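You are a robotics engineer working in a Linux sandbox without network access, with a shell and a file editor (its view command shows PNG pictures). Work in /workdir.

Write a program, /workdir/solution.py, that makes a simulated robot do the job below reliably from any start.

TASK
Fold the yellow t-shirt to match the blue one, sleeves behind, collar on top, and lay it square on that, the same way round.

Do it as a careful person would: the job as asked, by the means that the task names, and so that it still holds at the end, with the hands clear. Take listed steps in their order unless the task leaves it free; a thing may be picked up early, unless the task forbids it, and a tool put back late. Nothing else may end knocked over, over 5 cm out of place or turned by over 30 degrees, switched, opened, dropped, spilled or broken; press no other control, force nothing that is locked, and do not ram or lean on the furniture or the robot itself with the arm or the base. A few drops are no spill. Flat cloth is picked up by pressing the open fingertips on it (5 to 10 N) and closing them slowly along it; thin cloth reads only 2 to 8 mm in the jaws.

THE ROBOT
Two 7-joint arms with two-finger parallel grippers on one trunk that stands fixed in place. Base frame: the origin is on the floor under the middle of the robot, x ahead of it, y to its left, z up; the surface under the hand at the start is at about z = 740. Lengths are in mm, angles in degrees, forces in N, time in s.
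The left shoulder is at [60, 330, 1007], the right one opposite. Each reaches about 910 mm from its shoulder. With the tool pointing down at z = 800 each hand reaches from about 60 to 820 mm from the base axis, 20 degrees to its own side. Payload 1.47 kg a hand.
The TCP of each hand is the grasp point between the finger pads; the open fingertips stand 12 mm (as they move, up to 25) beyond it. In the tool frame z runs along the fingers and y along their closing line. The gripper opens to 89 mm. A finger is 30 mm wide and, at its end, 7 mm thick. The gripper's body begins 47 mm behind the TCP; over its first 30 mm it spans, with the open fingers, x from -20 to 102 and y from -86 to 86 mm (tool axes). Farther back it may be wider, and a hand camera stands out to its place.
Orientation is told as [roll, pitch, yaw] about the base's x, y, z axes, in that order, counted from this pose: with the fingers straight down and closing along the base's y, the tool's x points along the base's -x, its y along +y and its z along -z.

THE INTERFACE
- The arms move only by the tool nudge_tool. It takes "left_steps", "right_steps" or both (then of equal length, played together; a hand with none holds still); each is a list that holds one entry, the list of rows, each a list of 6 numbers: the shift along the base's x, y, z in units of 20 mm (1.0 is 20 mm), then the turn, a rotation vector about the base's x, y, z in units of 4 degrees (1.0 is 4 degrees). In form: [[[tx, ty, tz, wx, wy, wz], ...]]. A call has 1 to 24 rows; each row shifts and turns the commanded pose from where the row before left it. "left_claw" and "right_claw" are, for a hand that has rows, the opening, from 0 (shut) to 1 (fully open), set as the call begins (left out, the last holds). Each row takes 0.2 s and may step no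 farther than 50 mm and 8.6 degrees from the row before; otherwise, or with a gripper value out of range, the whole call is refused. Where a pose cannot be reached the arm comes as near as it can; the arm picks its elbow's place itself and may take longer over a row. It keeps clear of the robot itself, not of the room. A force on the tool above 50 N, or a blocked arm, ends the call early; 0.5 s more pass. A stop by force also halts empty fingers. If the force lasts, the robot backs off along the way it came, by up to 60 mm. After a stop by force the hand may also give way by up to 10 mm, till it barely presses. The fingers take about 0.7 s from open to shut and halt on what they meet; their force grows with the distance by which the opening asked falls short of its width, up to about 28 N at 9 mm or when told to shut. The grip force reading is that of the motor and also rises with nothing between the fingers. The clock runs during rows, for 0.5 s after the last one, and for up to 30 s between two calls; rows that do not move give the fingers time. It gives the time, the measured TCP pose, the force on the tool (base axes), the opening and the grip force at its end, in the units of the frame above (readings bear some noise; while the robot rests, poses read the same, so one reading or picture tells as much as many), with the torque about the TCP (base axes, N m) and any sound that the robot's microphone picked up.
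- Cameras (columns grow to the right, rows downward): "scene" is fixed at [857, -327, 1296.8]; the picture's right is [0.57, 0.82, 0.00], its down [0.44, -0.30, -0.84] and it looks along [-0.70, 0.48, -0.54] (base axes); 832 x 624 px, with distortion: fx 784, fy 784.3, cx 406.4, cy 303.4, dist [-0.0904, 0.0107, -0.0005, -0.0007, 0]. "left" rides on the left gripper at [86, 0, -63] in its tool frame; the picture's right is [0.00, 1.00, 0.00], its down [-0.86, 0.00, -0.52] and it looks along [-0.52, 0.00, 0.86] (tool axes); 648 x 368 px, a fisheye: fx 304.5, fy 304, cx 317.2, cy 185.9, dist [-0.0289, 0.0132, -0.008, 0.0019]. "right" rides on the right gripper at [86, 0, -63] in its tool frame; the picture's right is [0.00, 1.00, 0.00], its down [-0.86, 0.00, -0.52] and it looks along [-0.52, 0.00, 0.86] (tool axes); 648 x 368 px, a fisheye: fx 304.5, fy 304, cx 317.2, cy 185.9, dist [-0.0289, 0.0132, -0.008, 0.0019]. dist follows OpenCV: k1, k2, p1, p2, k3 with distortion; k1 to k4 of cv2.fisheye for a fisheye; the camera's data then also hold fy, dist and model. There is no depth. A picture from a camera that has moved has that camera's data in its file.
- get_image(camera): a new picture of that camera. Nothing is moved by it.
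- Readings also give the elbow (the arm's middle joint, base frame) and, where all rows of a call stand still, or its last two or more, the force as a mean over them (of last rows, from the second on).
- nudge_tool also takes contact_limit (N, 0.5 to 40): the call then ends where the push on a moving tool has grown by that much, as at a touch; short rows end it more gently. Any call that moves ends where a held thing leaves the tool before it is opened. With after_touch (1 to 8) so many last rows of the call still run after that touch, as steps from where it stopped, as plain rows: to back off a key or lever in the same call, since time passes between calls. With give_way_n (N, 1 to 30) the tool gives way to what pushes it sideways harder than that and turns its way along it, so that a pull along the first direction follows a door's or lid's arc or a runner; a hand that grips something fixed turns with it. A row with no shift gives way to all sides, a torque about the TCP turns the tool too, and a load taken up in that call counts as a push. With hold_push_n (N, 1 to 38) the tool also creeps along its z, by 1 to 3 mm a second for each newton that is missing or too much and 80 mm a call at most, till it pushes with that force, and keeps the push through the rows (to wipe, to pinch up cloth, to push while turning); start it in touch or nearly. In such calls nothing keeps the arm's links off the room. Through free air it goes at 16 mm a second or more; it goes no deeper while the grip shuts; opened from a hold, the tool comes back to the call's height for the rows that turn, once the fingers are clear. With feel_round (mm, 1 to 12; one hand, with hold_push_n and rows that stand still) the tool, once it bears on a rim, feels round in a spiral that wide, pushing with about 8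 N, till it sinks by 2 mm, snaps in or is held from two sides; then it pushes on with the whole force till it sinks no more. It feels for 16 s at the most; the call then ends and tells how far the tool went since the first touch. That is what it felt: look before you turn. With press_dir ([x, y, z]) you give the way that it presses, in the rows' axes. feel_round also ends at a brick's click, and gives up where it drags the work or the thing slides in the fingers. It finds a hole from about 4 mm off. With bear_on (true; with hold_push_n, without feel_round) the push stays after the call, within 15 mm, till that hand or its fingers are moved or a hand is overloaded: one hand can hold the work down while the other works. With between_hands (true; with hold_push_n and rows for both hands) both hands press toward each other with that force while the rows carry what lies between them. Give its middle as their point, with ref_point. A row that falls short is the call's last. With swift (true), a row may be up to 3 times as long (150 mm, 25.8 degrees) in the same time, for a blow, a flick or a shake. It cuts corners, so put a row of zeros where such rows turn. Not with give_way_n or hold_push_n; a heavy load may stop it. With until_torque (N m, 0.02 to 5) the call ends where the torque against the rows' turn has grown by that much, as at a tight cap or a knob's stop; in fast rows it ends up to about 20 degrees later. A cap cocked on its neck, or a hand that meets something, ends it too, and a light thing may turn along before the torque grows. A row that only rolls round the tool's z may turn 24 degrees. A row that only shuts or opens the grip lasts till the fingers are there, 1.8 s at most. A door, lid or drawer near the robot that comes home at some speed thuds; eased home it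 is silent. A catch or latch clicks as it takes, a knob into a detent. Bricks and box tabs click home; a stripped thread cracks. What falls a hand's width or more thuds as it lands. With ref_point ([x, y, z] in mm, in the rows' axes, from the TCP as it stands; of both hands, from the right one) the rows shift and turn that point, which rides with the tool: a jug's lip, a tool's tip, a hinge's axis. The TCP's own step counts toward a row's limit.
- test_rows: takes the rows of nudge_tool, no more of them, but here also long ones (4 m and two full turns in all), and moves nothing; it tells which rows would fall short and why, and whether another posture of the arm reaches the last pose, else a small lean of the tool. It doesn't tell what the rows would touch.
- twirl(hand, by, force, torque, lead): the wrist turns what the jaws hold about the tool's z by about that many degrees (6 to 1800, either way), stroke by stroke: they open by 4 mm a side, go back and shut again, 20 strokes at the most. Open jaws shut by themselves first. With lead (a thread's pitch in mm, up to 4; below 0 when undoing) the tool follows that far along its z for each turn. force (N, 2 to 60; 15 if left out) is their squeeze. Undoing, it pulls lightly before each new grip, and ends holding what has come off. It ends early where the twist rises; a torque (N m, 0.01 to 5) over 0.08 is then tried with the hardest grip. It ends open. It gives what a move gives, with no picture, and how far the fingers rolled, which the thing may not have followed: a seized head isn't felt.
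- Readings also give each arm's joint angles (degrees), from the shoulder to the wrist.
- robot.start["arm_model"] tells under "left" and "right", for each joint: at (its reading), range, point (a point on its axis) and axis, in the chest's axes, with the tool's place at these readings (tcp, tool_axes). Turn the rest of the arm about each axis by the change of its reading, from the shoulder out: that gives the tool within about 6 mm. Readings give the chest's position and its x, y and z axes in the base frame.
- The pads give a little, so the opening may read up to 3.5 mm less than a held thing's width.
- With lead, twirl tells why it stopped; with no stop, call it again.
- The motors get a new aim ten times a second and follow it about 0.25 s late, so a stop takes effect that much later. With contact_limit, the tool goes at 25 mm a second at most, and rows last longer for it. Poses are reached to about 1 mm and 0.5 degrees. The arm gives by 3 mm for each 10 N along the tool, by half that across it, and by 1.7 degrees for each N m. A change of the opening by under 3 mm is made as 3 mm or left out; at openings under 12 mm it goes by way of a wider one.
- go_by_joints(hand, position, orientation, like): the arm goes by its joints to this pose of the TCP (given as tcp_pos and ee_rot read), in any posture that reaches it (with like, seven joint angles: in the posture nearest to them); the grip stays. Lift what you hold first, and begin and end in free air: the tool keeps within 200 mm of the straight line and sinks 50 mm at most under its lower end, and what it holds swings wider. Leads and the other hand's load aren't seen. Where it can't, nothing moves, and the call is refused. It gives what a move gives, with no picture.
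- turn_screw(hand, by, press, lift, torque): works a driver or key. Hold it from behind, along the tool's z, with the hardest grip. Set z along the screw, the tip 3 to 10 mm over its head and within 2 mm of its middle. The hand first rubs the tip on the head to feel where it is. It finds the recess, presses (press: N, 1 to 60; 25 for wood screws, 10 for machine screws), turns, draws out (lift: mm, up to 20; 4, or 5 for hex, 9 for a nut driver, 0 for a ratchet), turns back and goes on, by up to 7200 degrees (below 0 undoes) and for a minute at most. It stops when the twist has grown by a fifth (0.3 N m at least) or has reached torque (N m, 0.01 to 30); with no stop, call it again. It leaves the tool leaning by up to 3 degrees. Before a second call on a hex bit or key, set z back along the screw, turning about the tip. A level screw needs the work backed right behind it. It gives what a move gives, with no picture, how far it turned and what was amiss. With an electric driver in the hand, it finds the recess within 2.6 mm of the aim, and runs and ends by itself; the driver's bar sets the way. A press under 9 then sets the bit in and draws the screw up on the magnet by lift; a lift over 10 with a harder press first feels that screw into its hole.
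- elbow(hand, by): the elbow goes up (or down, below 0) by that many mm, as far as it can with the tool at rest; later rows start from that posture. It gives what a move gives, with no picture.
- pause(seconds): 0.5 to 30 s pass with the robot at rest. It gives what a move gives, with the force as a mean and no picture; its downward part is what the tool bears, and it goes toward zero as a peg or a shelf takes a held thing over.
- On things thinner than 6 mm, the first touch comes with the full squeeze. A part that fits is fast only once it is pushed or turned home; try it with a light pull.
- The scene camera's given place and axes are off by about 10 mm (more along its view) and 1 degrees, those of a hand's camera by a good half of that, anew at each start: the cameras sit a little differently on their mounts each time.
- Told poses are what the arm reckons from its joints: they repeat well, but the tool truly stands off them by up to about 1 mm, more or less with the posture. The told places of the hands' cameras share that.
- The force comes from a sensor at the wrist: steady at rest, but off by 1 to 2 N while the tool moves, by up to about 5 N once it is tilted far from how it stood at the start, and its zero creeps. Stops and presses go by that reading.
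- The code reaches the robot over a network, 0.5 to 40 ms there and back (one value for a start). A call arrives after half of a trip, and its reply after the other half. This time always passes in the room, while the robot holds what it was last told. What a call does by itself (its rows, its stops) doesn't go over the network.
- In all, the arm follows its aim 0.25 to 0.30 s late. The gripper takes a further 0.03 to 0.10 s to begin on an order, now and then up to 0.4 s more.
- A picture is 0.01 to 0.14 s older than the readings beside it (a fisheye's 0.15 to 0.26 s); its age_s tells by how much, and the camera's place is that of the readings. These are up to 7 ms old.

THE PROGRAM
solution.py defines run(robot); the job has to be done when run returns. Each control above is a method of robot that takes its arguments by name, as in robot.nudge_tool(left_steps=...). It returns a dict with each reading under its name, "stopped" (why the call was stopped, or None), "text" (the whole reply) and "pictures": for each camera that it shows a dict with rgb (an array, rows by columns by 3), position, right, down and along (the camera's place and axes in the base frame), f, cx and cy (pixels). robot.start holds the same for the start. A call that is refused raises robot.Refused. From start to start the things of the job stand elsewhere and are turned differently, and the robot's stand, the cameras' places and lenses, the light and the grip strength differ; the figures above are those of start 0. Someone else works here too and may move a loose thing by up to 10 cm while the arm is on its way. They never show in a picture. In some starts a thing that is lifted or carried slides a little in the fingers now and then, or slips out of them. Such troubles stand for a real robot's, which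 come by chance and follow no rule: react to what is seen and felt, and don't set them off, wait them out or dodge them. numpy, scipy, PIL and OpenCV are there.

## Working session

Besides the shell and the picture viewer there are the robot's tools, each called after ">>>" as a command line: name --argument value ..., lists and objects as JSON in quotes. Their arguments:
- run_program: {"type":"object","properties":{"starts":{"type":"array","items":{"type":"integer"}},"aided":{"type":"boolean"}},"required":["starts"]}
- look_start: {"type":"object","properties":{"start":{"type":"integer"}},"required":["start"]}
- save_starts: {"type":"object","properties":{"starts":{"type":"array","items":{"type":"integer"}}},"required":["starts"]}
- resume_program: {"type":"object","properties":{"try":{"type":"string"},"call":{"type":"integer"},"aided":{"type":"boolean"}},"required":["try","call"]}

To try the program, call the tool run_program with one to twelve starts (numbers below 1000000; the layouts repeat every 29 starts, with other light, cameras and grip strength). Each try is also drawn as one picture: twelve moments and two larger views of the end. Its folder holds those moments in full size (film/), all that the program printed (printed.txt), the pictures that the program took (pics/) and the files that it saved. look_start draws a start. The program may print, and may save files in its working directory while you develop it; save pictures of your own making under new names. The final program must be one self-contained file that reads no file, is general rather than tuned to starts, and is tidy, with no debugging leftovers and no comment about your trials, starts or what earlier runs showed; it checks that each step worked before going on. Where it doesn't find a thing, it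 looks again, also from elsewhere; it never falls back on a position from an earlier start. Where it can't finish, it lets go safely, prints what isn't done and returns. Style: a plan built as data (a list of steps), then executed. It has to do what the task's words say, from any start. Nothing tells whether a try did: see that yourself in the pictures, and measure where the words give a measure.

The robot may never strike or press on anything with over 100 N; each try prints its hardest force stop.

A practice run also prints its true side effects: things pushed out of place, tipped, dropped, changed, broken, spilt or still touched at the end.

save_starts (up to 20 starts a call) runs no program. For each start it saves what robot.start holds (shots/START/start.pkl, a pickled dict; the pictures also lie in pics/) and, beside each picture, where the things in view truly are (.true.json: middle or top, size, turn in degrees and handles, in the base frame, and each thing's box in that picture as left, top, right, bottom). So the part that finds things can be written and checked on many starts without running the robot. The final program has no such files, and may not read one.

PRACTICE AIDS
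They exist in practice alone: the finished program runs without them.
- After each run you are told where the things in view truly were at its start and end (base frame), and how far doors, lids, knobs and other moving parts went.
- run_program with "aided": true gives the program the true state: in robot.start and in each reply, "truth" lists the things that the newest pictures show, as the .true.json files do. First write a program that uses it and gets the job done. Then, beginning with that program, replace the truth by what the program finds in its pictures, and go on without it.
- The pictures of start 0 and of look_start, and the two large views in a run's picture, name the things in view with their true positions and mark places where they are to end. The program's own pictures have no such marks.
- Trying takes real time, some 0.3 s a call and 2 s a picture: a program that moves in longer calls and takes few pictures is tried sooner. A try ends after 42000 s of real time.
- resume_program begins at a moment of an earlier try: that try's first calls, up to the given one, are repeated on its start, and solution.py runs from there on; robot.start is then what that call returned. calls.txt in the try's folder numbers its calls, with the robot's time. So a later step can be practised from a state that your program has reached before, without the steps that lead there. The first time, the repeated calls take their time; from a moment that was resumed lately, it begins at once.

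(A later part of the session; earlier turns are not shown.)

```bash
cd /workdir && cat parts/0_head.py parts/1_motion.py
```

```text
"""Fold the yellow t-shirt like the blue one and lay it square on that one.

The shirt is spread face down with its collar toward the robot, its sides are
folded in, its hem is folded up, and the packet is lifted by the fold and turned
over onto the pile. Lengths are in mm and angles in degrees, in the base frame.
"""
from collections import namedtuple
from itertools import permutations, product

import cv2
import numpy as np
from scipy import ndimage
from scipy.optimize import least_squares
from scipy.spatial.transform import Rotation

HANDS = ("left", "right")
SIDE = {"left": 1, "right": -1}
TABLE = 740.0                     # height of the table top
PILE_TOP = TABLE + 40.0


class Mishap(Exception):
    """A step did not work out."""


def unit(angle):
    return np.array([np.cos(np.radians(angle)), np.sin(np.radians(angle))])


def bearing(vector):
    return np.degrees(np.arctan2(vector[1], vector[0]))


def wrap(angle, period=360):
    return (angle + period / 2) % period - period / 2


def norm(vectors):
    return np.linalg.norm(vectors, axis=-1)


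class Frame(namedtuple("Frame", "origin angle")):
    """A place on the table, with an axis and a cross axis to the left of it."""

    def at(self, along, across=0.0):
        return (self.origin + np.multiply.outer(along, unit(self.angle))
                + np.multiply.outer(across, unit(self.angle + 90)))

    def moved(self, along, across=0.0, turn=0.0):
        return Frame(self.at(along, across), self.angle + turn)

    def local(self, points):
        return (points - self.origin) @ np.array([unit(self.angle), unit(self.angle + 90)]).T
# ---------------------------------------------------------------- postures
# A pose is [x, y, z, heading, lean x, lean y]: the fingertips' place, the way
# that the hand's camera side faces, and the way and angle by which the fingers
# lean from straight down. An aim is a pose and how freely its heading, its
# pitch (lean along the heading) and its roll (lean across it) may give.

SHOULDER = {hand: np.array([60.0, 330.0 * SIDE[hand], 1007.0]) for hand in HANDS}
TIP, WRIST, WRIST_OFFSET = 24.5, 271.3, 76.0   # from the tips: TCP, wrist joint
UPPER_ARM, FOREARM = 297.7, 351.2
SHORTEST, LONGEST = 245.0, 628.0               # usable span, shoulder to wrist
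LOOSE, PINCHING, FIRM = (45, 35, 35), (18, 25, 3), (4, 4, 4)
HAND_BALLS = np.array([(0, 0, -20, 22), (0, 42, -70, 24), (0, -42, -70, 24),
                       (0, 18, -120, 42), (0, -18, -120, 42), (0, 0, -170, 46),
                       (86, 0, -87, 28), (-68, 0, -130, 32), (0, 0, -225, 48),
                       (0, 0, -271, 54)], float)
RADII = np.r_[HAND_BALLS[:, 3], 58, 58, 58, 68, 65]
COLUMNS = np.array([(60, y, z) for y in (-330, 330) for z in (790, 890, 990)], float)


def aim(point, z, heading, lean=(0, 0), slack=LOOSE):
    return np.r_[point[:2], z, heading, lean, slack].astype(float)


def raised(pose, height, slack=LOOSE):
    return aim(pose, pose[2] + height, pose[3], pose[4:6], slack)


def azimuth(hand, point):
    return bearing(point[:2] - SHOULDER[hand][:2])


def reach(hand, point):
    return norm(point[:2] - SHOULDER[hand][:2])


def easiest(hand, point, heading):
    """Of the two headings with the same closing line, the one nearer to outward."""
    outward = azimuth(hand, point)
    return outward + wrap(heading - outward, 180)


def tool_axes(pose):
    c, s = unit(pose[3])
    lean = cv2.Rodrigues(np.radians([pose[5], -pose[4], 0.0]))[0]
    return lean @ np.array([[c, s, 0], [s, -c, 0], [0, 0, -1]])


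def arm_shape(hand, pose):
    """The span from shoulder to wrist, and the centres of balls that cover the arm."""
    axes, shoulder = tool_axes(pose), SHOULDER[hand]
    wrist = pose[:3] - WRIST * axes[:, 2] - shoulder
    aside = wrist - (wrist @ axes[:, 2]) * axes[:, 2]
    wrist = wrist - aside * min(1.0, WRIST_OFFSET / (norm(aside) + 1e-6))
    span = norm(wrist)
    along = min((span ** 2 + UPPER_ARM ** 2 - FOREARM ** 2) / (2 * span), UPPER_ARM)
    up = np.array([0, 0, 1.0]) - wrist * wrist[2] / span ** 2
    elbow = wrist * along / span + up / norm(up) * np.sqrt(max(UPPER_ARM ** 2 - along ** 2, 0))
    links = [wrist + (elbow - wrist) * part for part in (0, 0.3, 0.65, 1)] + [elbow / 2]
    return span, np.vstack([pose[:3] + HAND_BALLS[:, :3] @ axes.T, shoulder + links])


def posture(aims, poses, longest=LONGEST, wall=1e4):
    """Poses at the aims' places, turned as little as reach and clearance need."""
    moving = list(aims)
    resting = {hand: arm_shape(hand, poses[hand])[1] for hand in HANDS if hand not in aims}
    before = np.concatenate([poses[hand][3:6] for hand in moving])

    def faults(turns):
        balls, terms = dict(resting), [(turns - before) / 150]
        for hand, turn in zip(moving, turns.reshape(-1, 3)):
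            wish = aims[hand]
            span, centres = arm_shape(hand, np.r_[wish[:3], turn])
            balls[hand], body, radii = centres, centres[1:10], RADII[1:10]
            lean = turn[1:] - wish[4:6]
            off = [turn[0] - wish[3], lean @ unit(turn[0]), lean @ unit(turn[0] + 90)]
            limits = np.r_[span - longest, SHORTEST - span,
                           abs(turn[0] - azimuth(hand, wish)) - 135,
                           TABLE + 12 + radii - body[:, 2], body[:, 0] + radii + 25 - wall,
                           (radii[:, None] + 90 - norm(body[:, None] - COLUMNS)).max(1)]
            terms += [off / wish[6:], np.maximum(limits, 0) / 1.5]
        gaps = norm(balls["left"][:, None] - balls["right"]) - RADII[:, None] - RADII
        return np.concatenate(terms + [np.maximum(18 - gaps, 0).ravel() / 2.5])

    wished = np.concatenate([aims[hand][3:6] for hand in moving])
    fit = least_squares(faults, (wished + before) / 2, xtol=1e-3, ftol=1e-3, max_nfev=40)
    found = {hand: np.r_[aims[hand][:3], turn] for hand, turn in zip(moving, fit.x.reshape(-1, 3))}
    return {**poses, **found}


def rows_between(start, end, count):
    poses = np.linspace(start, end, count + 1)
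    axes = np.array([tool_axes(pose) for pose in poses])
    turns = Rotation.from_matrix(axes[1:] @ axes[:-1].transpose(0, 2, 1)).as_rotvec(degrees=True)
    return np.c_[np.diff(poses[:, :3] - TIP * axes[:, :, 2], axis=0) / 20, turns / 4]


# ------------------------------------------------------------------ moving

class Arms:
    """Both arms: planned moves, pinching and letting go."""

    def __init__(self, robot):
        self.robot = robot
        self.reading = robot.pause(seconds=0.5)
        self.holding = ()
        self.wall = 1e4

    def poses(self):
        found = {}
        for hand in HANDS:
            turn = Rotation.from_euler("xyz", self.reading[hand + "_ee_rot"], degrees=True)
            camera, fingers = turn.apply([[-1, 0, 0], [0, 0, -1]])
            tips = self.reading[hand + "_tcp_pos"] + TIP * fingers
            lean = unit(bearing(fingers)) * np.degrees(np.arccos(np.clip(-fingers[2], -1, 1)))
            upright = Rotation.from_rotvec([-lean[1], lean[0], 0], degrees=True).apply(camera)
            outward = azimuth(hand, tips)
            found[hand] = np.r_[tips, outward + wrap(bearing(upright) - outward), lean]
        return found

    def send(self, rows, claw=None, **options):
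        for hand in rows:
            options[hand + "_steps"] = [np.asarray(rows[hand], float).tolist()]
            if claw is not None:
                options[hand + "_claw"] = claw
        self.reading = self.robot.nudge_tool(**options)

    def stay(self, hands, count=1, **options):
        self.send({hand: np.zeros((count, 6)) for hand in hands}, **options)

    def check_grip(self):
        for hand in self.holding:
            if self.reading[hand + "_grip_width"] < 0.9:
                raise Mishap(f"the {hand} hand has no hold of the cloth")

    def plan(self, path, longest):
        """Postures along a list of {hand: aim}, each with the index of the aim ahead."""
        poses = self.poses()
        last = {hand: np.r_[poses[hand], wish[6:]] for hand, wish in path[0].items()}
        planned = [(0, poses)]
        for index, aims in enumerate(path):
            aims = {hand: wish.copy() for hand, wish in aims.items()}
            for hand, wish in aims.items():
                usual = 0.85 * azimuth(hand, wish) + 0.15 * last[hand][3]
                wish[3] = usual + wrap(wish[3] - usual)
            count = int(max(norm(aims[hand][:3] - last[hand][:3]) for hand in aims) // 130) + 1
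            for part in np.arange(1, count + 1) / count:
                between = {hand: last[hand] + (aims[hand] - last[hand]) * part for hand in aims}
                poses = posture(between, poses, longest, self.wall)
                planned.append((index, poses))
            last = aims
        return planned

    def play(self, planned, hands, step, settle, options):
        """Run planned postures; if an arm falls short, give the index of the aim ahead."""
        turn = 24 if options.get("swift") else 8.2
        rows, ahead, places = [], [], []
        for (_, start), (index, end) in zip(planned, planned[1:]):
            count = 1
            while True:
                leg = np.stack([rows_between(start[hand], end[hand], count) for hand in hands], 1)
                if norm(leg[..., :3]).max() * 20 <= step and norm(leg[..., 3:]).max() * 4 <= turn:
                    break
                count += 1
            rows += list(leg)
            ahead += [index] * count
            places += list(np.linspace([start[hand][:3] for hand in hands],
                                       [end[hand][:3] for hand in hands], count + 1)[1:])
        rows = np.array(rows + [0 * rows[0]] * settle)
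        for first in range(0, len(rows), 24):
            self.send(dict(zip(hands, rows[first:first + 24].transpose(1, 0, 2))), **options)
            self.check_grip()
            if self.reading["stopped"]:
                if "contact_limit" in options:
                    return None
                raise Mishap(f"a move was stopped: {self.reading['stopped']}")
            if any("out of reach" in key for key in self.reading):
                misses = norm(places - np.array([self.poses()[hand][:3] for hand in hands])).max(1)
                first = min(first, len(ahead) - 1)
                return ahead[first + misses[first:first + 24].argmin()] if misses[-1] > 6 else None
        return None

    def move(self, path, step=46, settle=0, **options):
        """Follow a list of {hand: aim}. Where an arm falls short, plan the rest more modestly."""
        hands = list(path[0])
        for attempt in range(4):
            ahead = self.play(self.plan(path, LONGEST - 8 * attempt), hands, step, settle, options)
            if ahead is None:
                return
            path = path[min(ahead + (attempt > 0), len(path) - 1):]
        if max(norm(self.poses()[hand][:3] - path[-1][hand][:3]) for hand in hands) > 25:
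            raise Mishap("a place is out of reach")

    def rest(self):
        """Take each hand to its own side, with the arm untwisted."""
        poses = self.poses()
        if min(pose[2] for pose in poses.values()) < TABLE + 130:
            self.move([{hand: raised(pose, max(TABLE + 150 - pose[2], 0))
                        for hand, pose in poses.items()}])
        for hand in sorted(HANDS, key=lambda hand: poses[hand][0]):
            place = np.array([520.0, 560.0 * SIDE[hand], 1000.0])
            outward = azimuth(hand, place)
            try:
                self.reading = self.robot.go_by_joints(
                    hand=hand, position=(place + [0, 0, TIP]).tolist(),
                    orientation=[0.0, 0.0, float(wrap(outward + 180))],
                    like=[-SIDE[hand] * outward, 15, 0, 90, 0, 75, 0])
            except self.robot.Refused:
                self.move([{hand: aim(place, place[2], outward)}])

    def hover(self, aims, opening):
        """Bring the open hands over the aims; give the poses in which the tips touch there."""
        for hand, wish in aims.items():
            wish[3] = azimuth(hand, wish) + wrap(wish[3] - azimuth(hand, wish))
        level = posture(aims, {**self.poses(), **{hand: aims[hand][:6] for hand in aims}},
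                        LONGEST - 4, self.wall)
        touch = {}
        for hand in aims:
            pose = level[hand]
            pitch, roll = pose[4:] @ unit(pose[3]), pose[4:] @ unit(pose[3] + 90)
            corner = np.abs(np.sin(np.radians([pitch, roll]))) @ [14.7, 44.5 * opening + 7]
            touch[hand] = pose + np.r_[unit(pose[3]) * np.clip(pitch * 0.3, -5, 5), corner, 0, 0, 0]
        self.move([{hand: raised(pose, 120, PINCHING) for hand, pose in touch.items()}],
                  claw=opening, settle=1)
        return touch

    def press_and_close(self, hands, force=7):
        press = dict(hold_push_n=force, press_dir=[0, 0, -1])
        for _ in range(8):
            self.stay(hands, 3, **press)
            if min(self.reading[hand + "_ft_force"][2] for hand in hands) > 0.4 * force:
                break
        self.stay(hands, 2, claw=0, **press)

    def pinch(self, touch):
        """Press the open fingertips on the cloth and close them along it."""
        self.move([{hand: raised(pose, 50, FIRM) for hand, pose in touch.items()}])
        self.move([{hand: raised(pose, 10, FIRM) for hand, pose in touch.items()}], contact_limit=8)
        self.press_and_close(touch)
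        self.holding = tuple(touch)
        self.check_grip()

    def pinch_more(self, hands, opening):
        """Open these hands just above their ridge of cloth and gather the next layers into it."""
        self.send(dict.fromkeys(hands, [[0, 0, 0.5, 0, 0, 0]]))
        self.stay(hands, claw=opening)
        self.press_and_close(hands)
        self.check_grip()

    def release(self, opening, way=None):
        """Open a little and draw the fingers off the cloth: lengthwise, or the given way."""
        hands, self.holding = self.holding, ()
        self.stay(hands, claw=opening)
        poses = {hand: pose for hand, pose in self.poses().items() if hand in hands}
        clear = {hand: pose + np.r_[-35 * tool_axes(pose)[:, 2] if way is None else way, 0, 0, 0]
                 for hand, pose in poses.items()}
        self.move([{hand: raised(pose, 0, FIRM) for hand, pose in clear.items()},
                   {hand: raised(pose, 110) for hand, pose in clear.items()}],
                  step=35 if way is None else 22)
```

```bash
cd /workdir && cat parts/2_vision.py
```

```text
# ------------------------------------------------------------------ seeing
# Pictures are resampled onto a level grid: rows run along x, columns along y.

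CELL = 1.5
GRID = np.stack(np.meshgrid(np.arange(130, 1040, CELL), np.arange(-700, 850, CELL),
                            indexing="ij"), -1).astype(np.float32)
Overhead = namedtuple("Overhead", "rgb seen red green")   # red, green: log R/G, log G/B


def to_place(cells):
    return GRID[0, 0] + np.asarray(cells, float) * CELL


def to_cell(places):
    return (np.asarray(places) - GRID[0, 0]) / CELL


def disc(radius):
    return cv2.getStructuringElement(cv2.MORPH_ELLIPSE, (2 * int(radius / CELL) + 1,) * 2)


def filled(polygon):
    cells = np.round(to_cell(polygon)[:, ::-1]).astype(np.int32)
    return cv2.fillPoly(np.zeros(GRID.shape[:2], np.uint8), [cells], 1) > 0


def largest_outline(mask):
    """The outline of the largest patch, as places 2 mm apart, or None."""
    mask = cv2.morphologyEx(mask.astype(np.uint8), cv2.MORPH_OPEN, disc(3))
    mask = cv2.morphologyEx(mask, cv2.MORPH_CLOSE, disc(4.5))
    contours = cv2.findContours(mask, cv2.RETR_EXTERNAL, cv2.CHAIN_APPROX_NONE)[0]
    contour = max(contours, key=cv2.contourArea, default=None)
    if contour is None or cv2.contourArea(contour) * CELL ** 2 < 8000:
        return None
    line = ndimage.gaussian_filter1d(to_place(contour[:, 0, ::-1]), 1.5, axis=0, mode="wrap")
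    return resampled(line, 2.0)


def resampled(polygon, spacing):
    closed = np.vstack([polygon, polygon[:1]])
    run = np.r_[0, np.cumsum(norm(np.diff(closed, axis=0)))]
    return np.c_[tuple(np.interp(np.arange(0, run[-1], spacing), run, part) for part in closed.T)]


def camera_axes(picture):
    return np.array([picture["right"], picture["down"], picture["along"]]).T


def overhead(picture, height):
    """What a hand's camera shows of the level at this height, without its open fingers."""
    offset = np.dstack([GRID, np.full(GRID.shape[:2], height)]) - picture["position"]
    x, y, z = np.moveaxis((offset @ camera_axes(picture)).astype(np.float32), -1, 0)
    radius = np.hypot(x, y) + 1e-6
    angle = np.arctan2(radius, z)
    scale = angle * np.polyval(np.r_[picture["dist"][::-1], 1], angle ** 2) / radius
    column = (picture["f"] * x * scale + picture["cx"]).astype(np.float32)
    row = (picture["fy"] * y * scale + picture["cy"]).astype(np.float32)
    rows, columns = picture["rgb"].shape[:2]
    middle = np.abs(column - columns / 2)
    below = row - 0.62 * rows
    fingers = (below > 0) & (middle > 85 - 0.1 * below) & (middle < 170 + 1.2 * below)
    seen = (angle < 1.0) & (row > 1) & (row < rows - 2) & (middle < columns / 2 - 2) & ~fingers
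    rgb = cv2.remap(picture["rgb"], column, row, cv2.INTER_LINEAR).astype(np.float32)
    logs = np.log(cv2.GaussianBlur(rgb, (0, 0), 0.8) + 4)
    return Overhead(rgb, seen, logs[..., 0] - logs[..., 1], logs[..., 1] - logs[..., 2])


def matching_places(first, second, half=12, search=24):
    """Pairs of cells that show the same patch in two (texture, seen) views."""
    (a, seen_a), (b, seen_b), edge = first, second, half + search
    both = (seen_a & seen_b).astype(np.uint8)
    both[:edge] = both[-edge:] = both[:, :edge] = both[:, -edge:] = 0
    features = cv2.goodFeaturesToTrack(a[..., 0].copy(), 90, 0.01, 10, mask=both, blockSize=11)
    for j, i in [] if features is None else features.reshape(-1, 2).astype(int):
        score = cv2.matchTemplate(b[i - edge:i + edge + 1, j - edge:j + edge + 1],
                                  a[i - half:i + half + 1, j - half:j + half + 1],
                                  cv2.TM_CCOEFF_NORMED)
        m, n = np.unravel_index(score.argmax(), score.shape)
        best = score[m, n]
        if best < 0.8 or not (0 < m < 2 * search and 0 < n < 2 * search):
            continue
        peak = [(low - high) / (2 * (low + high - 2 * best) - 1e-9)
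                for low, _, high in (score[m - 1:m + 2, n], score[m, n - 1:n + 2])]
        score[max(m - 3, 0):m + 4, max(n - 3, 0):n + 4] = -1
        if score.max() < best - 0.06:
            yield (i, j), (i + m - search + peak[0], j + n - search + peak[1])


def mount_errors(pictures, height=TABLE + 15):
    """How each camera truly sits: the shift and turn that make matching rays meet."""
    views = []
    for picture in pictures:
        view = overhead(picture, height)
        logs = np.log(cv2.GaussianBlur(view.rgb, (0, 0), 1) + 12)
        views.append((logs - cv2.GaussianBlur(logs, (0, 0), 10),
                      cv2.erode(view.seen.astype(np.uint8), disc(22)) > 0))
    matches = [((a, b), cells) for a in range(len(views)) for b in range(a)
               for cells in matching_places(views[a], views[b])]
    if len(matches) < 60:
        raise Mishap("the pictures have too little in common")
    shots, cells = (np.array(part) for part in zip(*matches))
    eyes = np.array([picture["position"] for picture in pictures])[shots]
    axes = np.array([camera_axes(picture) for picture in pictures])[shots]
    owner = np.array([HANDS.index(picture["hand"]) for picture in pictures])[shots]
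    rays = np.dstack([to_place(cells), np.full(shots.shape, height)]) - eyes
    rays = np.einsum("nsji,nsj->nsi", axes, rays)
    usual = np.array([4, 4, 4] + [np.radians(0.5)] * 3)

    def gaps(errors):
        errors = errors.reshape(2, 6) * usual
        turns = Rotation.from_rotvec(errors[:, 3:]).as_matrix()[owner]
        starts = eyes + np.einsum("nsij,nsj->nsi", axes, errors[owner, :3])
        ways = np.einsum("nsij,nsj->nsi", axes @ turns, rays)
        across = np.cross(ways[:, 0], ways[:, 1])
        return np.sum((starts[:, 1] - starts[:, 0]) * across, 1) / (norm(across) + 1e-9)

    errors = np.zeros(12)
    for scale in (6, 2, 1):
        errors = least_squares(lambda e: np.r_[gaps(e) / scale, e], errors, loss="cauchy").x
    return dict(zip(HANDS, errors.reshape(2, 6) * usual))


def corrected(picture, error):
    axes = camera_axes(picture)
    right, down, along = (axes @ Rotation.from_rotvec(error[3:]).as_matrix()).T
    return {**picture, "position": picture["position"] + axes @ error[:3],
            "right": right, "down": down, "along": along}


def agreed(masks, views, share):
    """Where more than this share of the views that see a cell have it in their mask."""
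    votes = sum((mask & view.seen).astype(int) for mask, view in zip(masks, views))
    return votes > share * sum(view.seen.astype(int) for view in views)


def all_in_view(pictures, places):
    seen = np.any([overhead(picture, TABLE).seen for picture in pictures], axis=0)
    return cv2.erode(seen.astype(np.uint8), disc(9))[tuple(to_cell(places).astype(int).T)].all()


def is_yellow(view, tint):
    return (view.green - tint[1] > 0.48) & (view.red - tint[0] > 0.1)


def is_blue(view, tint):
    return view.green - tint[1] < -0.08


def is_print(view, tint):
    return (view.red - tint[0] > 0.7) & (view.green - tint[1] < 0.45)


def table_bounds(views, tints):
    """The near, far, right and left edges of the table."""
    top = agreed([(np.abs(view.red - tint[0]) < 0.12) & (np.abs(view.green - tint[1]) < 0.12)
                  for view, tint in zip(views, tints)], views, 0.5)
    outline = largest_outline(cv2.morphologyEx(top.astype(np.uint8), cv2.MORPH_OPEN, disc(15)))
    if outline is None:
        raise Mishap("the table is not to be seen")
    top = filled(cv2.convexHull(outline.astype(np.float32))[:, 0])
    rows, columns = (np.flatnonzero(count > 0.55 * count.max()) for count in (top.sum(1), top.sum(0)))
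    (near, right), (far, left) = to_place([(rows[0], columns[0]), (rows[-1], columns[-1])])
    return near, far, right, left


def box_of(outline, toward):
    """The frame and size (length, width) of a boxy outline, its axis nearest to a bearing."""
    def spread(angle):
        local = Frame(outline.mean(0), angle).local(outline)
        low, high = np.percentile(local, [6, 94], axis=0)
        return np.minimum(np.abs(np.c_[local - low, local - high]).min(1), 6).mean()

    frame = Frame(outline.mean(0), min(toward + np.arange(-40, 40.1, 0.5), key=spread))
    local = frame.local(outline)
    low, high = local.min(0), local.max(0)
    low[1], high[1] = np.percentile(local[:, 1], [8, 92])
    return Frame(frame.at(*(low + high) / 2), frame.angle), high - low


def rectangle(frame, size, margin=0.0):
    corners = np.array([(1, 1), (1, -1), (-1, -1), (-1, 1)]) * (np.asarray(size) / 2 + margin)
    return frame.at(*corners.T)


# ----------------------------------------------------------- reading the shirt
# Half of the spread shirt: (way from the collar end, half width).

HALF_SHIRT = np.array([(14, 0), (2, 46), (22, 72), (46, 122), (80, 182), (170, 195),
                       (180, 154), (428, 156), (428, 0)], float)
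LENGTH, HEM = 428.0, 312.0
SHIRT = resampled(np.vstack([HALF_SHIRT, HALF_SHIRT[-2:0:-1] * [1, -1]]), 8.0)
IS_COLLAR = SHIRT[:, 0] < 25
IS_SLEEVE = (SHIRT[:, 0] >= 25) & (SHIRT[:, 0] < 200)
IS_SIDE = (SHIRT[:, 0] >= 200) & (SHIRT[:, 0] < LENGTH - 35)
Corner = namedtuple("Corner", "place outward angle")


class Cloth:
    """The yellow shirt as seen from above."""

    def __init__(self, outline, print_mask):
        self.outline = outline
        self.mask = filled(outline)
        self.middle = to_place(ndimage.center_of_mass(self.mask))
        self.area = self.mask.sum() * CELL ** 2
        self.print = print_mask & self.mask
        self.face_up = self.print.sum() * CELL ** 2 > 120
        inside, outside = (cv2.distanceTransform(part.astype(np.uint8), cv2.DIST_L2, 5)
                           for part in (self.mask, ~self.mask))
        self.depths = (inside - outside) * CELL

    def depth(self, places):
        """How far places lie inside the outline."""
        return ndimage.map_coordinates(self.depths, to_cell(places).T, order=1, mode="nearest")

    def corners(self, arm=14):
        line = self.outline
        back, on = np.roll(line, arm, 0) - line, np.roll(line, -arm, 0) - line
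        angles = np.degrees(np.arccos(np.clip(np.sum(back * on, 1) / norm(back) / norm(on), -1, 1)))
        angles[self.depth(line + (back + on) / 2) < 0] = 180
        sharpest = ndimage.minimum_filter1d(angles, 2 * arm + 1, mode="wrap") == angles
        return [Corner(line[i], bearing(-back[i] - on[i]), angles[i])
                for i in np.flatnonzero(sharpest & (angles < 165))]

    def fitted(self, frame, points, weights):
        """The frame nearby in which these points lie best on the outline, and their misses."""
        def misses(shift):
            return self.depth(Frame(frame.origin + shift[:2], frame.angle + shift[2]).at(*points.T))

        shift = least_squares(lambda shift: misses(shift) * weights, np.full(3, 0.5), loss="soft_l1",
                              f_scale=3, diff_step=0.05, max_nfev=30).x
        return Frame(frame.origin + shift[:2], wrap(frame.angle + shift[2])), misses(shift)

    def as_spread(self):
        """The frame (collar end, toward the hem) of the best fitting spread shirt, and its misses."""
        weights = np.where(IS_COLLAR | IS_SIDE, 1.0, 0.08)
        guesses = [Frame(self.middle - unit(angle) * 0.55 * LENGTH, angle) for angle in range(0, 360, 10)]
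        guesses.sort(key=lambda frame: np.abs(self.depth(frame.at(*SHIRT.T)) * weights).mean())
        return min((self.fitted(frame, SHIRT, weights) for frame in guesses[:6]),
                   key=lambda fit: np.abs(fit[1] * weights).mean())

    def hem(self):
        """The hem's corners, if they show; first the left one, as seen from the collar."""
        shape = SHIRT[SHIRT[:, 0] > LENGTH - 160] - [LENGTH, 0]
        found = [(6.0, ())]
        for first, second in permutations(self.corners(), 2):
            span = norm(first.place - second.place)
            frame = Frame((first.place + second.place) / 2, bearing(first.place - second.place) - 90)
            if 0.86 < span / HEM < 1.08 and frame.local(self.middle)[0] < -60:
                misses = self.fitted(frame, shape * [1, (span + 10) / HEM], 1)[1]
                found.append((np.sqrt(np.mean(misses ** 2)), (first, second)))
        return min(found, key=lambda pair: pair[0])[1]

    def corner_near(self, place):
        near = [corner for corner in self.corners() if norm(corner.place - place) < 60]
        return min(near, key=lambda corner: norm(corner.place - place) + corner.angle / 2, default=None)

    def farthest(self, angle):
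        """The corner that stands out most toward a bearing."""
        return max(self.corners(), key=lambda corner: corner.place @ unit(angle) - corner.angle / 4)

    def ends(self):
        """The two corners that lie farthest apart."""
        return max(permutations(self.corners(), 2),
                   key=lambda two: norm(two[0].place - two[1].place))

    def extent(self, start, angle):
        """How far the cloth extends from a place toward a bearing."""
        ways = np.arange(0, 480.0)
        inside = np.flatnonzero(self.depth(Frame(start, angle).at(ways)) > 0)
        return ways[inside[-1]] if len(inside) else 0.0

    def lengths(self, frame, acrosses):
        """How far the cloth extends along a frame's axis, at places beside it."""
        return np.array([self.extent(frame.at(0, across), frame.angle) for across in acrosses])

    def widths(self, frame, alongs, side):
        """How far the cloth extends to one side of a frame's axis."""
        return np.array([self.extent(frame.at(along), frame.angle + 90 * side) for along in alongs])
```

```bash
cd /workdir && cat parts/3_job.py
```

```text
# ----------------------------------------------------------------- the job

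# Views for a first look round: x, y, z, heading and pitch of the left and the right hand.
ROUND = [((560, 330, 1080, 0, 25), (560, -230, 1080, 11, 25)),
         ((540, 300, 1170, -90, 50), (540, -200, 1170, 90, 50)),
         ((430, 260, 1000, -45, 55), (430, -200, 1000, 45, 55)),
         ((620, 250, 1000, -125, 35), (620, -200, 1000, 125, 35)),
         ((520, 200, 1120, 60, 30), (520, -200, 1120, -50, 30))]
INWARD = {"left": -90, "right": 90}
ARC = [(0.08, 0.11), (0.28, 0.27), (0.52, 0.32), (0.8, 0.22), (1, 0)]   # of a fold: way, rise
FLAP_GRIPS = np.array([120, LENGTH - 35])      # from the collar end: sleeve, hem corner
TUCK = np.array([5, 17])                       # folded in farther there, as the folds spring back
TAKEN_UP = 11.0                                # by how much a fold falls short of midway
REFOLD = 26.0                                  # how far lifting the packet moves its fold
HIDDEN = 11.0                                  # by how much the pile is larger than its blue top
PINCH_REACH, HIGH_REACH = 845.0, 897.0


def pitched(point, z, heading, pitch, slack=LOOSE):
    return aim(point, z, heading, unit(heading) * pitch, slack)


def abreast(frame, span, z, headings, pitch=0, trail=0):
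    """Aims for both hands, side by side on a frame's cross axis, headings counted from its axis."""
    return {hand: aim(frame.at(0, SIDE[hand] * span / 2), z, frame.angle + headings[hand],
                      unit(frame.angle + headings[hand]) * pitch + unit(frame.angle) * trail)
            for hand in HANDS}


def splayed(angle):
    return {hand: -angle * SIDE[hand] for hand in HANDS}


def between(left, right):
    """The frame midway between two points, with the first on its left, and their distance."""
    return Frame((left[:2] + right[:2]) / 2, wrap(bearing(left - right) - 90)), norm(left - right)


class Job:
    """What is known of the table, and the steps of the job."""

    def __init__(self, robot):
        self.robot = robot
        self.arms = Arms(robot)
        self.errors = {hand: np.zeros(6) for hand in HANDS}
        self.work, self.laid, self.free_edge = None, [], 0
        self.flings = self.lays = self.stacks = self.misses = 0

    # Looking

    def photograph(self, aims):
        self.arms.move([aims], claw=1, settle=2)
        return [corrected({**self.robot.get_image(camera=hand)["pictures"][hand], "hand": hand},
                          self.errors[hand]) for hand in aims]

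    def look_round(self, shift=0):
        """Learn how the cameras sit, and find the table, the pile and the shirt."""
        self.errors = {hand: np.zeros(6) for hand in HANDS}
        self.arms.rest()
        pictures = [picture for views in ROUND for picture in self.photograph(
            {hand: pitched((x, y + shift), *rest) for hand, (x, y, *rest) in zip(HANDS, views)})]
        self.arms.rest()
        self.errors = mount_errors(pictures)
        pictures = [corrected(picture, self.errors[picture["hand"]]) for picture in pictures]
        views = [overhead(picture, TABLE) for picture in pictures]
        core = filled(rectangle(Frame(np.array([550, 50]), 0), (300, 600)))
        colours = [np.dstack([view.red, view.green])[view.seen & core] for view in views]
        self.tints = {hand: np.median(np.vstack(colours[first::2]), axis=0)
                      for first, hand in enumerate(HANDS)}
        self.near, far, right, self.left = table_bounds(
            views, [self.tints[picture["hand"]] for picture in pictures])
        self.arms.wall = far
        self.table = filled(np.array([(self.near - 90, right), (far, right), (far, self.left),
                                      (self.near - 90, self.left)]))
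        heap = self.cloth_in(pictures, TABLE + 15, 0.5)
        blue = largest_outline(self.mask_of(pictures, PILE_TOP, 0.5, is_blue))
        if blue is None or heap is None:
            raise Mishap("the shirts are not both to be seen")
        self.pile, self.pile_size = Frame(blue.mean(0), 0), None
        if not self.find_pile():
            raise Mishap("the blue shirt is not to be seen")
        self.work = self.work_place()
        self.survey(heap.middle)

    def mask_of(self, pictures, height, share, *tests):
        views = [overhead(picture, height) for picture in pictures]
        masks = [np.any([test(view, self.tints[picture["hand"]]) for test in tests], axis=0)
                 for view, picture in zip(views, pictures)]
        return agreed(masks, views, share) & self.table

    def cloth_in(self, pictures, height, share):
        outline = largest_outline(self.mask_of(pictures, height, share, is_yellow, is_print))
        if outline is None:
            return None
        return Cloth(outline, self.mask_of(pictures, height, 0.3, is_print))

    def survey(self, centre):
        """Find the yellow shirt from above; look again where it is not wholly in view."""
        pictures = []
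        for attempt in range(5):
            frame = Frame(np.clip(centre, [440, -300], [600, 420]), 0)
            self.arms.rest()
            pictures += self.photograph(abreast(frame, 580 if pictures else 360,
                                                1100 + 15 * attempt, INWARD, 34))
            self.arms.rest()
            cloth = self.cloth_in(pictures, TABLE + 5, 0.9)
            if cloth is not None and self.gap_to_pile(cloth.middle) == 0:
                cloth = self.cloth_in(pictures, PILE_TOP + 12, 0.9)
            if cloth is None:
                centre, pictures = (550, (-200, 300)[attempt % 2]), []
                continue
            self.cloth, centre = cloth, cloth.middle
            if len(pictures) > 2:
                return
            if abs(np.clip(centre[1], -300, 420) - frame.origin[1]) > 90:
                pictures = []
            elif all_in_view(pictures, cloth.outline):
                return
        raise Mishap("the yellow shirt is not to be seen")

    def look_down(self, place, z=1020):
        hand = "left" if place[1] > 0 else "right"
        outward = azimuth(hand, place)
        pictures = self.photograph({hand: pitched(place - 85 * unit(outward), z, outward, 31)})
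        self.arms.rest()
        return pictures

    def find_pile(self):
        """Note the blue shirt's middle and the way to its collar; say whether all of it shows."""
        place = self.pile.origin
        for z in (1020, 1060, 1100):
            pictures = self.look_down(place, z)
            outline = largest_outline(self.mask_of(pictures, PILE_TOP - 6, 0, is_blue, is_print))
            if outline is None:
                continue
            before, place = place, outline.mean(0)
            apple = self.mask_of(pictures, PILE_TOP - 6, 0, is_print) & filled(outline)
            if norm(place - before) > 45 or not apple.any():
                continue
            pile, size = box_of(outline, bearing(place - to_place(ndimage.center_of_mass(apple))))
            if self.pile_size is None:
                self.pile_size = size
            if np.abs(size - self.pile_size).max() < 12:
                self.pile = pile
                return True
        return False

    def gap_to_pile(self, places):
        return norm(np.maximum(np.abs(self.pile.local(places)) - self.pile_size / 2, 0)).min()

    def work_place(self):
        """The frame (collar end, toward the hem) of a free place that both hands reach best."""
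        def cost(frame):
            shirt = frame.at(*np.vstack([SHIRT, SHIRT * [1, 0]]).T)
            faults = np.maximum([35 - self.gap_to_pile(shirt), self.near - 5 - shirt[:, 0].min(),
                                 shirt[:, 1].max() + 20 - self.left], 0)
            strains = [np.clip(reach("right", frame.at(120, 190)) - 760, 0, 90) * 0.5,
                       self.near + 28 - frame.origin[0]]
            for hand, wish in abreast(frame.moved(LENGTH - 10), 100, TABLE, splayed(62), 35).items():
                strains += [arm_shape(hand, wish)[0] - LONGEST + 10,
                            (reach(hand, wish) - PINCH_REACH + 15) * 2.5,
                            reach(hand, frame.at(LENGTH - 35, 150 * SIDE[hand])) - 770,
                            (320 - reach(hand, frame.at(0, 50 * SIDE[hand]))) * 0.6]
            return (300 * faults @ faults + np.sum(np.maximum(strains, 0) ** 2)
                    + 5 * frame.angle ** 2 + 0.02 * frame.origin[1] ** 2)

        return min((Frame(np.array([x, y]), angle) for x, y, angle in
                    product(self.near + np.arange(-5, 125, 15), range(-160, 520, 20), range(-30, 16, 5))), key=cost)

    # Holding

    def take(self, points, headings, opening, pitch=0):
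        """Pinch the cloth at a point for each hand."""
        aims = {hand: pitched(point, PILE_TOP if self.gap_to_pile(point) < 28 else TABLE,
                              headings[hand], pitch, PINCHING) for hand, point in points.items()}
        self.misses += 1
        self.arms.pinch(self.arms.hover(aims, opening))
        self.misses = 0

    def grips(self):
        """The frame between the two hands, and their span."""
        poses = self.arms.poses()
        return between(*(poses[hand][:3] for hand in HANDS))

    def let_go(self):
        """Lay whatever hangs in the hands down on the free part of the table, and open them."""
        held = [hand for hand in self.arms.holding if self.arms.reading[hand + "_grip_width"] > 0.9]
        self.arms.holding = ()
        poses = self.arms.poses()
        try:
            if any(poses[hand][2] > TABLE + 120 for hand in held):
                z = max(poses[hand][2] for hand in held)
                self.arms.move([abreast(self.work.moved(along), 260, height, INWARD)
                                for along, height in [(60, z), (340, TABLE + 25)]])
        finally:
            self.arms.holding = HANDS
            self.arms.release(0.5)

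    # Spreading

    def hang(self, station, headings, z):
        """Lift what both hands hold, turn it to a frame, and draw it taut; give the hands' span."""
        poses = self.arms.poses()
        frame, span = self.grips()
        count = int(abs(station.angle - frame.angle) // 30) + 1
        path = [{hand: raised(pose, 110) for hand, pose in poses.items()}]
        for part in np.arange(1, count + 1) / count:
            now = Frame(*(old + (new - old) * part for old, new in zip(frame, station)))
            turned = {hand: (poses[hand][3] - frame.angle) * (1 - part) + headings[hand] * part
                      for hand in HANDS}
            path.append(abreast(now, span, 850 + (z - 850) * part, turned))
        self.arms.move(path)
        self.arms.move([abreast(station, span + 260, z, headings)], step=10, contact_limit=3)
        return self.grips()[1] - 6

    def inside(self, corner):
        """Where to pinch a corner: farther in after empty pinches."""
        return corner.place - (17 + 9 * min(self.misses, 3)) * unit(corner.outward)

    def out_of_reach(self, corners):
        """The hands that cannot get at their corner, each with the place to pinch it."""
        points = dict(zip(HANDS, map(self.inside, corners)))
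        return {hand: point for hand, point in points.items() if reach(hand, point) > PINCH_REACH + 15}

    def corners_to_shake(self):
        """A corner for each hand: what hung lowest is free of folds, so go on from there."""
        cloth = self.cloth
        corners = cloth.ends()
        if self.flings % 6:
            lowest = cloth.farthest(self.free_edge)
            side = np.sign(Frame(cloth.middle, self.free_edge).local(lowest.place)[1])
            other = cloth.farthest(self.free_edge + side * (-55 if self.flings % 2 else 115))
            if norm(lowest.place - other.place) > 150:
                corners = lowest, other
        return sorted(corners, key=lambda corner: -corner.place @ unit(80))

    def fetch(self, hand, point):
        """Have the other hand pinch a point and draw it to where this hand can reach it."""
        helper = HANDS[hand == "left"]
        place = self.work.at(140, 110 * SIDE[hand])
        self.take({helper: point}, {helper: azimuth(helper, point)}, 0.45)
        self.arms.move([{helper: aim(spot, z, azimuth(helper, spot))}
                        for spot, z in [(point, 900), (place, 900), (place, TABLE + 25)]])
        self.arms.release(0.4)

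    def fling(self, corners):
        """Take two corners, shake the shirt out and lay it down, face down if that can be told."""
        points = dict(zip(HANDS, map(self.inside, corners)))
        frame = between(*points.values())[0]
        way = 1 if (frame.local(self.cloth.middle)[0] > 50) != self.cloth.face_up else -1
        angle = np.clip(frame.angle, -55, 55)
        self.take(points, {hand: angle + INWARD[hand] for hand in HANDS}, 0.45)
        line = self.work.moved(215, 50)
        span = self.hang(line.moved(way * -120), INWARD, 1220)
        while self.gap_to_pile(line.at(-way * np.arange(100, 240, 20), -span / 2)) < 55:
            line = line.moved(0, 10)
        swing = [(160, 1160), (70, 950), (-150, 800)]
        self.arms.move([abreast(line.moved(way * x), span, z, INWARD, 30) for x, z in swing],
                       step=145, swift=True)
        self.arms.move([abreast(line.moved(way * -200), span, TABLE + 20, INWARD, 15)])
        self.arms.release(0.4)
        self.free_edge = line.angle + (0 if way > 0 else 180)

    def take_hem(self, corners, turn, ends_ahead):
        """Pinch the hem's corners across their diagonals; give the headings to lay them with."""
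        points = dict(zip(HANDS, map(self.inside, corners)))
        frame = between(*points.values())[0]
        ahead = frame.local(self.cloth.middle)[0] > 0
        first, last = {}, {}
        for hand, heading in splayed(135 if ahead else 45).items():
            twist = (90 if ahead else -90) * SIDE[hand] * (ahead != ends_ahead)
            swing = turn - frame.angle + twist
            first[hand] = easiest(hand, points[hand], frame.angle + heading + swing / 2) - swing / 2
            last[hand] = first[hand] - frame.angle + twist
        self.take(points, first, 0.4)
        return last

    def turn_hem(self, corners):
        """Lay the hem down lengthwise, where each hand can take the other's corner."""
        headings = self.take_hem(corners, 90, True)
        y = max(rectangle(self.pile, self.pile_size)[:, 1].max() + 75, -40)
        nearest = max(self.near + 35, 325)
        farthest = max(x for x in range(500, 720, 10)
                       if x == 500 or reach("right", np.array([x, y])) < 790)
        room = min(farthest - nearest, HEM)
        end = Frame(np.array([nearest + room / 2, y]), 90)
        span = min(self.hang(end.moved(230, turn=-50), headings, 1170), room)
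        self.arms.move([abreast(end.moved(along, turn=turn), span, z, headings) for along, turn, z
                        in [(190, -25, 1050), (110, 0, 880), (0, 0, TABLE + 16)]], step=40)
        self.arms.release(0.4)
        self.laid = [end.at(0, side * span / 2) for side in (-1, 1)]

    def lay_by_hem(self, corners):
        """Hang the shirt by its hem and lay it out, the collar first."""
        headings = self.take_hem(corners, self.work.angle, False)
        span = self.hang(self.work.moved(-35), headings, TABLE + LENGTH + 22)
        self.arms.move([abreast(self.work.moved(along), span, TABLE + height, headings)
                        for along, height in [(LENGTH - 62, 35), (LENGTH - 37, 10)]], step=40)
        self.arms.release(0.4)
        self.laid = [self.work.at(LENGTH - 10, side * HEM / 2) for side in (1, -1)]

    def spread(self):
        """One move toward a shirt that lies flat and face down, its collar toward the robot."""
        cloth, laid, self.laid = self.cloth, self.laid, []
        self.find_pile()
        self.work = self.work_place()
        hem = [cloth.corner_near(place) for place in laid]
        if not hem or None in hem:
            hem = cloth.hem()
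        hem = hem[::-1] if cloth.face_up else hem
        crossed = hem and abs(between(hem[0].place, hem[1].place)[0].angle) > 115
        hem = hem[::-1] if crossed else hem
        if hem and self.lays < 4 and not self.out_of_reach(hem):
            self.flings, self.lays = 0, self.lays + 1
            return self.turn_hem(hem) if crossed else self.lay_by_hem(hem)
        corners = self.corners_to_shake()
        flings, self.flings, self.lays = self.flings, 0, 0
        for hand, point in self.out_of_reach(corners).items():
            return self.fetch(hand, point)
        self.fling(corners)
        self.flings = flings + 1

    def is_spread(self):
        cloth = self.cloth
        frame, misses = cloth.as_spread()
        sleeves = [cloth.widths(frame, range(70, 180, 10), side).max() for side in (1, -1)]
        lengths = cloth.lengths(frame, (-120, 0, 120))
        self.note("spread", frame=frame, collar=np.abs(misses[IS_COLLAR]).max(), side=np.abs(misses[IS_SIDE]).max(), sleeves=sleeves, end=lengths)
        self.shirt = frame
        return (not cloth.face_up and np.abs(misses[IS_COLLAR | IS_SIDE]).max() < 19
                and min(sleeves) > 176 and (np.abs(lengths - LENGTH) < [23, 16, 23]).all()
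                and norm(frame.origin - self.work.origin) < 60
                and abs(wrap(frame.angle - self.work.angle)) < 15)

    # Folding

    def half_widths(self, alongs):
        """How far the folded sides are to lie from the middle line."""
        return self.pile_size[1] / 2 - np.interp(alongs, FLAP_GRIPS, TUCK)

    def fold_over(self, starts, ends, headings, height, pitch=0, trail=0):
        """Pinch an edge and carry it over in a low arc; the fingers end trailing by an angle."""
        self.laid = []
        self.take(starts, headings, 0.36, pitch)
        poses = self.arms.poses()
        path = [{} for _ in ARC]
        for hand in starts:
            pose, travel = poses[hand], ends[hand] - starts[hand]
            way = bearing(travel)
            for aims, (part, rise) in zip(path, ARC):
                heading = pose[3] + 2 * part * wrap(way + 90 - pose[3], 180)
                aims[hand] = aim(pose[:2] + travel * part, TABLE + height + rise * norm(travel), heading,
                                 unit(heading) * pitch - unit(way) * trail * part, (20, 25, 12))
        self.arms.move(path, step=30)
        self.arms.release(0.3)

    def fold_side(self, side, *folded):
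        """Take a sleeve and the hem corner behind it, and fold them over the back."""
        frame, folds = self.shirt, self.half_widths(FLAP_GRIPS)
        for other in folded:
            folds += 0.3 * (folds + 1 - self.cloth.widths(frame, FLAP_GRIPS, other))
        edges = self.cloth.widths(frame, FLAP_GRIPS, side) - 13 - 6 * self.misses
        starts = frame.at(FLAP_GRIPS, side * edges)
        ends = frame.at(FLAP_GRIPS, side * (2 * (folds + TAKEN_UP) - edges))
        headings = dict.fromkeys(HANDS, frame.angle)

        def stretch(hands):
            return max(reach(hand, place) for places in (starts, ends) for hand, place in zip(hands, places))

        hands = min(permutations(HANDS), key=lambda hands: stretch(hands) + 20 * (SIDE[hands[1]] != side))
        if stretch(hands) < PINCH_REACH:
            self.fold_over(dict(zip(hands, starts)), dict(zip(hands, ends)), headings, 20, trail=35)
            return
        hand = min(HANDS, key=lambda hand: stretch([hand] * 2))
        self.fold_over({hand: starts[0]}, {hand: ends[0] + 12 * unit(frame.angle)}, headings, 20, trail=35)
        self.survey(frame.at(LENGTH / 2))
        corner = self.cloth.farthest(frame.angle + 45 * side).place
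        start = Frame(corner, frame.angle).at(-30, -13 * side)
        self.fold_over({hand: start}, {hand: ends[1]}, headings, 20, trail=35)

    def is_folded(self, *sides):
        """Whether just these sides are folded in, straight and to the right width."""
        shape, weights = SHIRT.copy(), np.where(IS_COLLAR | IS_SIDE, 1.0, 0.08)
        judged = IS_COLLAR | IS_SIDE
        for side in sides:
            shape[:, 1] = side * np.minimum(side * shape[:, 1], self.half_widths(shape[:, 0]))
            judged = judged | (IS_SLEEVE & (side * shape[:, 1] > 0))
        frame = Frame(self.cloth.middle - unit(self.shirt.angle) * 0.52 * LENGTH, self.shirt.angle)
        frame, misses = self.cloth.fitted(frame, shape, weights)
        length = self.cloth.extent(frame.origin, frame.angle)
        self.note("folded", frame=frame, left=self.cloth.widths(frame, range(50, 420, 50), 1), right=self.cloth.widths(frame, range(50, 420, 50), -1), collar=np.abs(misses[IS_COLLAR]).max(), worst=np.abs(misses[judged]).max(), end=length)
        if np.abs(misses[judged]).max() > 20 or abs(length - LENGTH) > 25:
            return False
        self.shirt = frame
        return True

    def first_fold(self):
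        """From the collar end to where the hem is folded up."""
        return self.pile_size[0] + HIDDEN - REFOLD

    def fold_hem(self):
        """Take the hem, through body and flaps, and fold it up past the collar."""
        frame, starts, ends = self.shirt, {}, {}
        depth = 11 + 6 * min(self.misses, 3)
        middle = np.mean([side * self.cloth.widths(frame, [LENGTH - 40], side) for side in (1, -1)])
        for hand, side in SIDE.items():
            across = middle + side * 52
            starts[hand] = frame.at(self.cloth.extent(frame.at(0, across), frame.angle) - depth, across)
            ends[hand] = frame.at(2 * (self.first_fold() + TAKEN_UP) - (LENGTH + 4 - depth), side * 52)
        headings = {hand: frame.angle + turn for hand, turn in splayed(75).items()}
        self.fold_over(starts, ends, headings, 25, pitch=35)

    def is_packet(self):
        """Whether the shirt lies folded in half, square, and with its fold where it belongs."""
        box, size = box_of(self.cloth.outline, self.shirt.angle)
        frame = Frame(box.at(box.local(self.shirt.origin)[0]), box.angle)
        folds = self.cloth.lengths(frame, (-55, 0, 55))
        widths = np.array([self.cloth.widths(frame, range(40, 170, 40), side) for side in (1, -1)])
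        self.note("packet", frame=box, size=size, local=self.shirt.local(box.origin), fold=folds, widths=widths, hem=[100 - self.cloth.extent(frame.at(100, a), frame.angle + 180) for a in (-60, 0, 60)])
        self.fold = frame.moved(np.median(folds))
        return (np.abs(folds - self.first_fold()).max() < 20
                and abs(wrap(box.angle - self.shirt.angle)) < 10
                and np.abs(widths - self.half_widths(0)).max() < 22)

    # Stacking

    def stack(self):
        """Lift the packet by its fold and turn it over onto the pile."""
        if not self.find_pile():
            raise Mishap("the blue shirt is not to be seen")
        grip = self.fold.moved(-17 - 4 * min(self.misses, 2))
        self.take({hand: grip.at(0, side * 58) for hand, side in SIDE.items()},
                  {hand: grip.angle + INWARD[hand] for hand in HANDS}, 0.38, 35)
        thin = [hand for hand in HANDS if self.arms.reading[hand + "_grip_width"] < 5]
        if thin:
            self.arms.pinch_more(thin, 0.38)
        span = self.grips()[1] + 1
        length = self.shirt.local(self.fold.origin)[0] + REFOLD
        self.arms.move([abreast(grip.moved(along), span, TABLE + height, INWARD, 35) for along, height
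                        in [(-15, 78), (-60, 168), (-95, 250), (-80, length + 82)]], step=35)

        def over(along, height, trail=0):
            return abreast(self.pile.moved(along), span, PILE_TOP + height, INWARD, 35, trail)

        # Where the hands cannot get over the pile's far end, the collar is swung out to it.
        far = max(along for along in range(0, 121, 3) if along == 0 or max(
            reach(hand, wish) for hand, wish in over(along, 0).items()) < HIGH_REACH)
        swing = (120 - far) * self.SW
        self.arms.move([over(far - 2 * swing, length + rise) for rise in (42, 19)], settle=2)
        self.arms.move([over(far - swing, length + 19), over(far, length + 4),
                        over(far - 30 + 0.55 * swing, length - 42 - 0.25 * swing)], step=75, swift=True)
        end = 32 - length / 2
        self.arms.move([over(end + 103, 128), over(end + 42, 75, 10), over(end, 28, 25)], step=25)
        self.stacks += 1
        self.arms.release(0.3, np.r_[-37 * unit(self.pile.angle), 3])

    SW = 0.75

    def is_stacked(self):
        """Whether the shirt lies on the pile face up, square, and flush with its edges."""
        pictures = self.look_down(self.pile.origin, 1060)
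        cloth = self.cloth_in(pictures, PILE_TOP + 12, 0)
        if cloth is None or not cloth.face_up:
            return False
        box, size = box_of(cloth.outline, self.pile.angle)
        local = self.pile.local(cloth.outline)
        edges = np.r_[local.max(0), -local.min(0)] - np.tile(self.pile_size / 2, 2)
        jutting = (np.abs(box.local(cloth.outline)) - size / 2).max()
        apple = box.local(to_place(ndimage.center_of_mass(cloth.print)))
        blue = to_place(np.argwhere(self.mask_of(pictures, PILE_TOP - 6, 0, is_blue)))
        bare = -np.percentile(cloth.depth(blue), 2) if len(blue) > 200 else 0
        self.note("stacked", local=self.pile.local(box.origin), turn=box.angle - self.pile.angle, size=size, pile=self.pile_size, edges=edges, jutting=jutting, apple=apple, bare=bare)
        faults = [np.abs(edges - HIDDEN / 2).max() / 19, np.abs(size - self.pile_size - HIDDEN).max() / 15,
                  abs(wrap(box.angle - self.pile.angle)) / 7, jutting / 11, bare / 22, abs(apple[1]) / 21]
        self.note("faults", faults=100 * np.array(faults))
        return apple[0] < 0 and max(faults) < min(0.85 + 0.15 * self.stacks, 1.4)

    def note(self, *args, **facts):
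        pass
```

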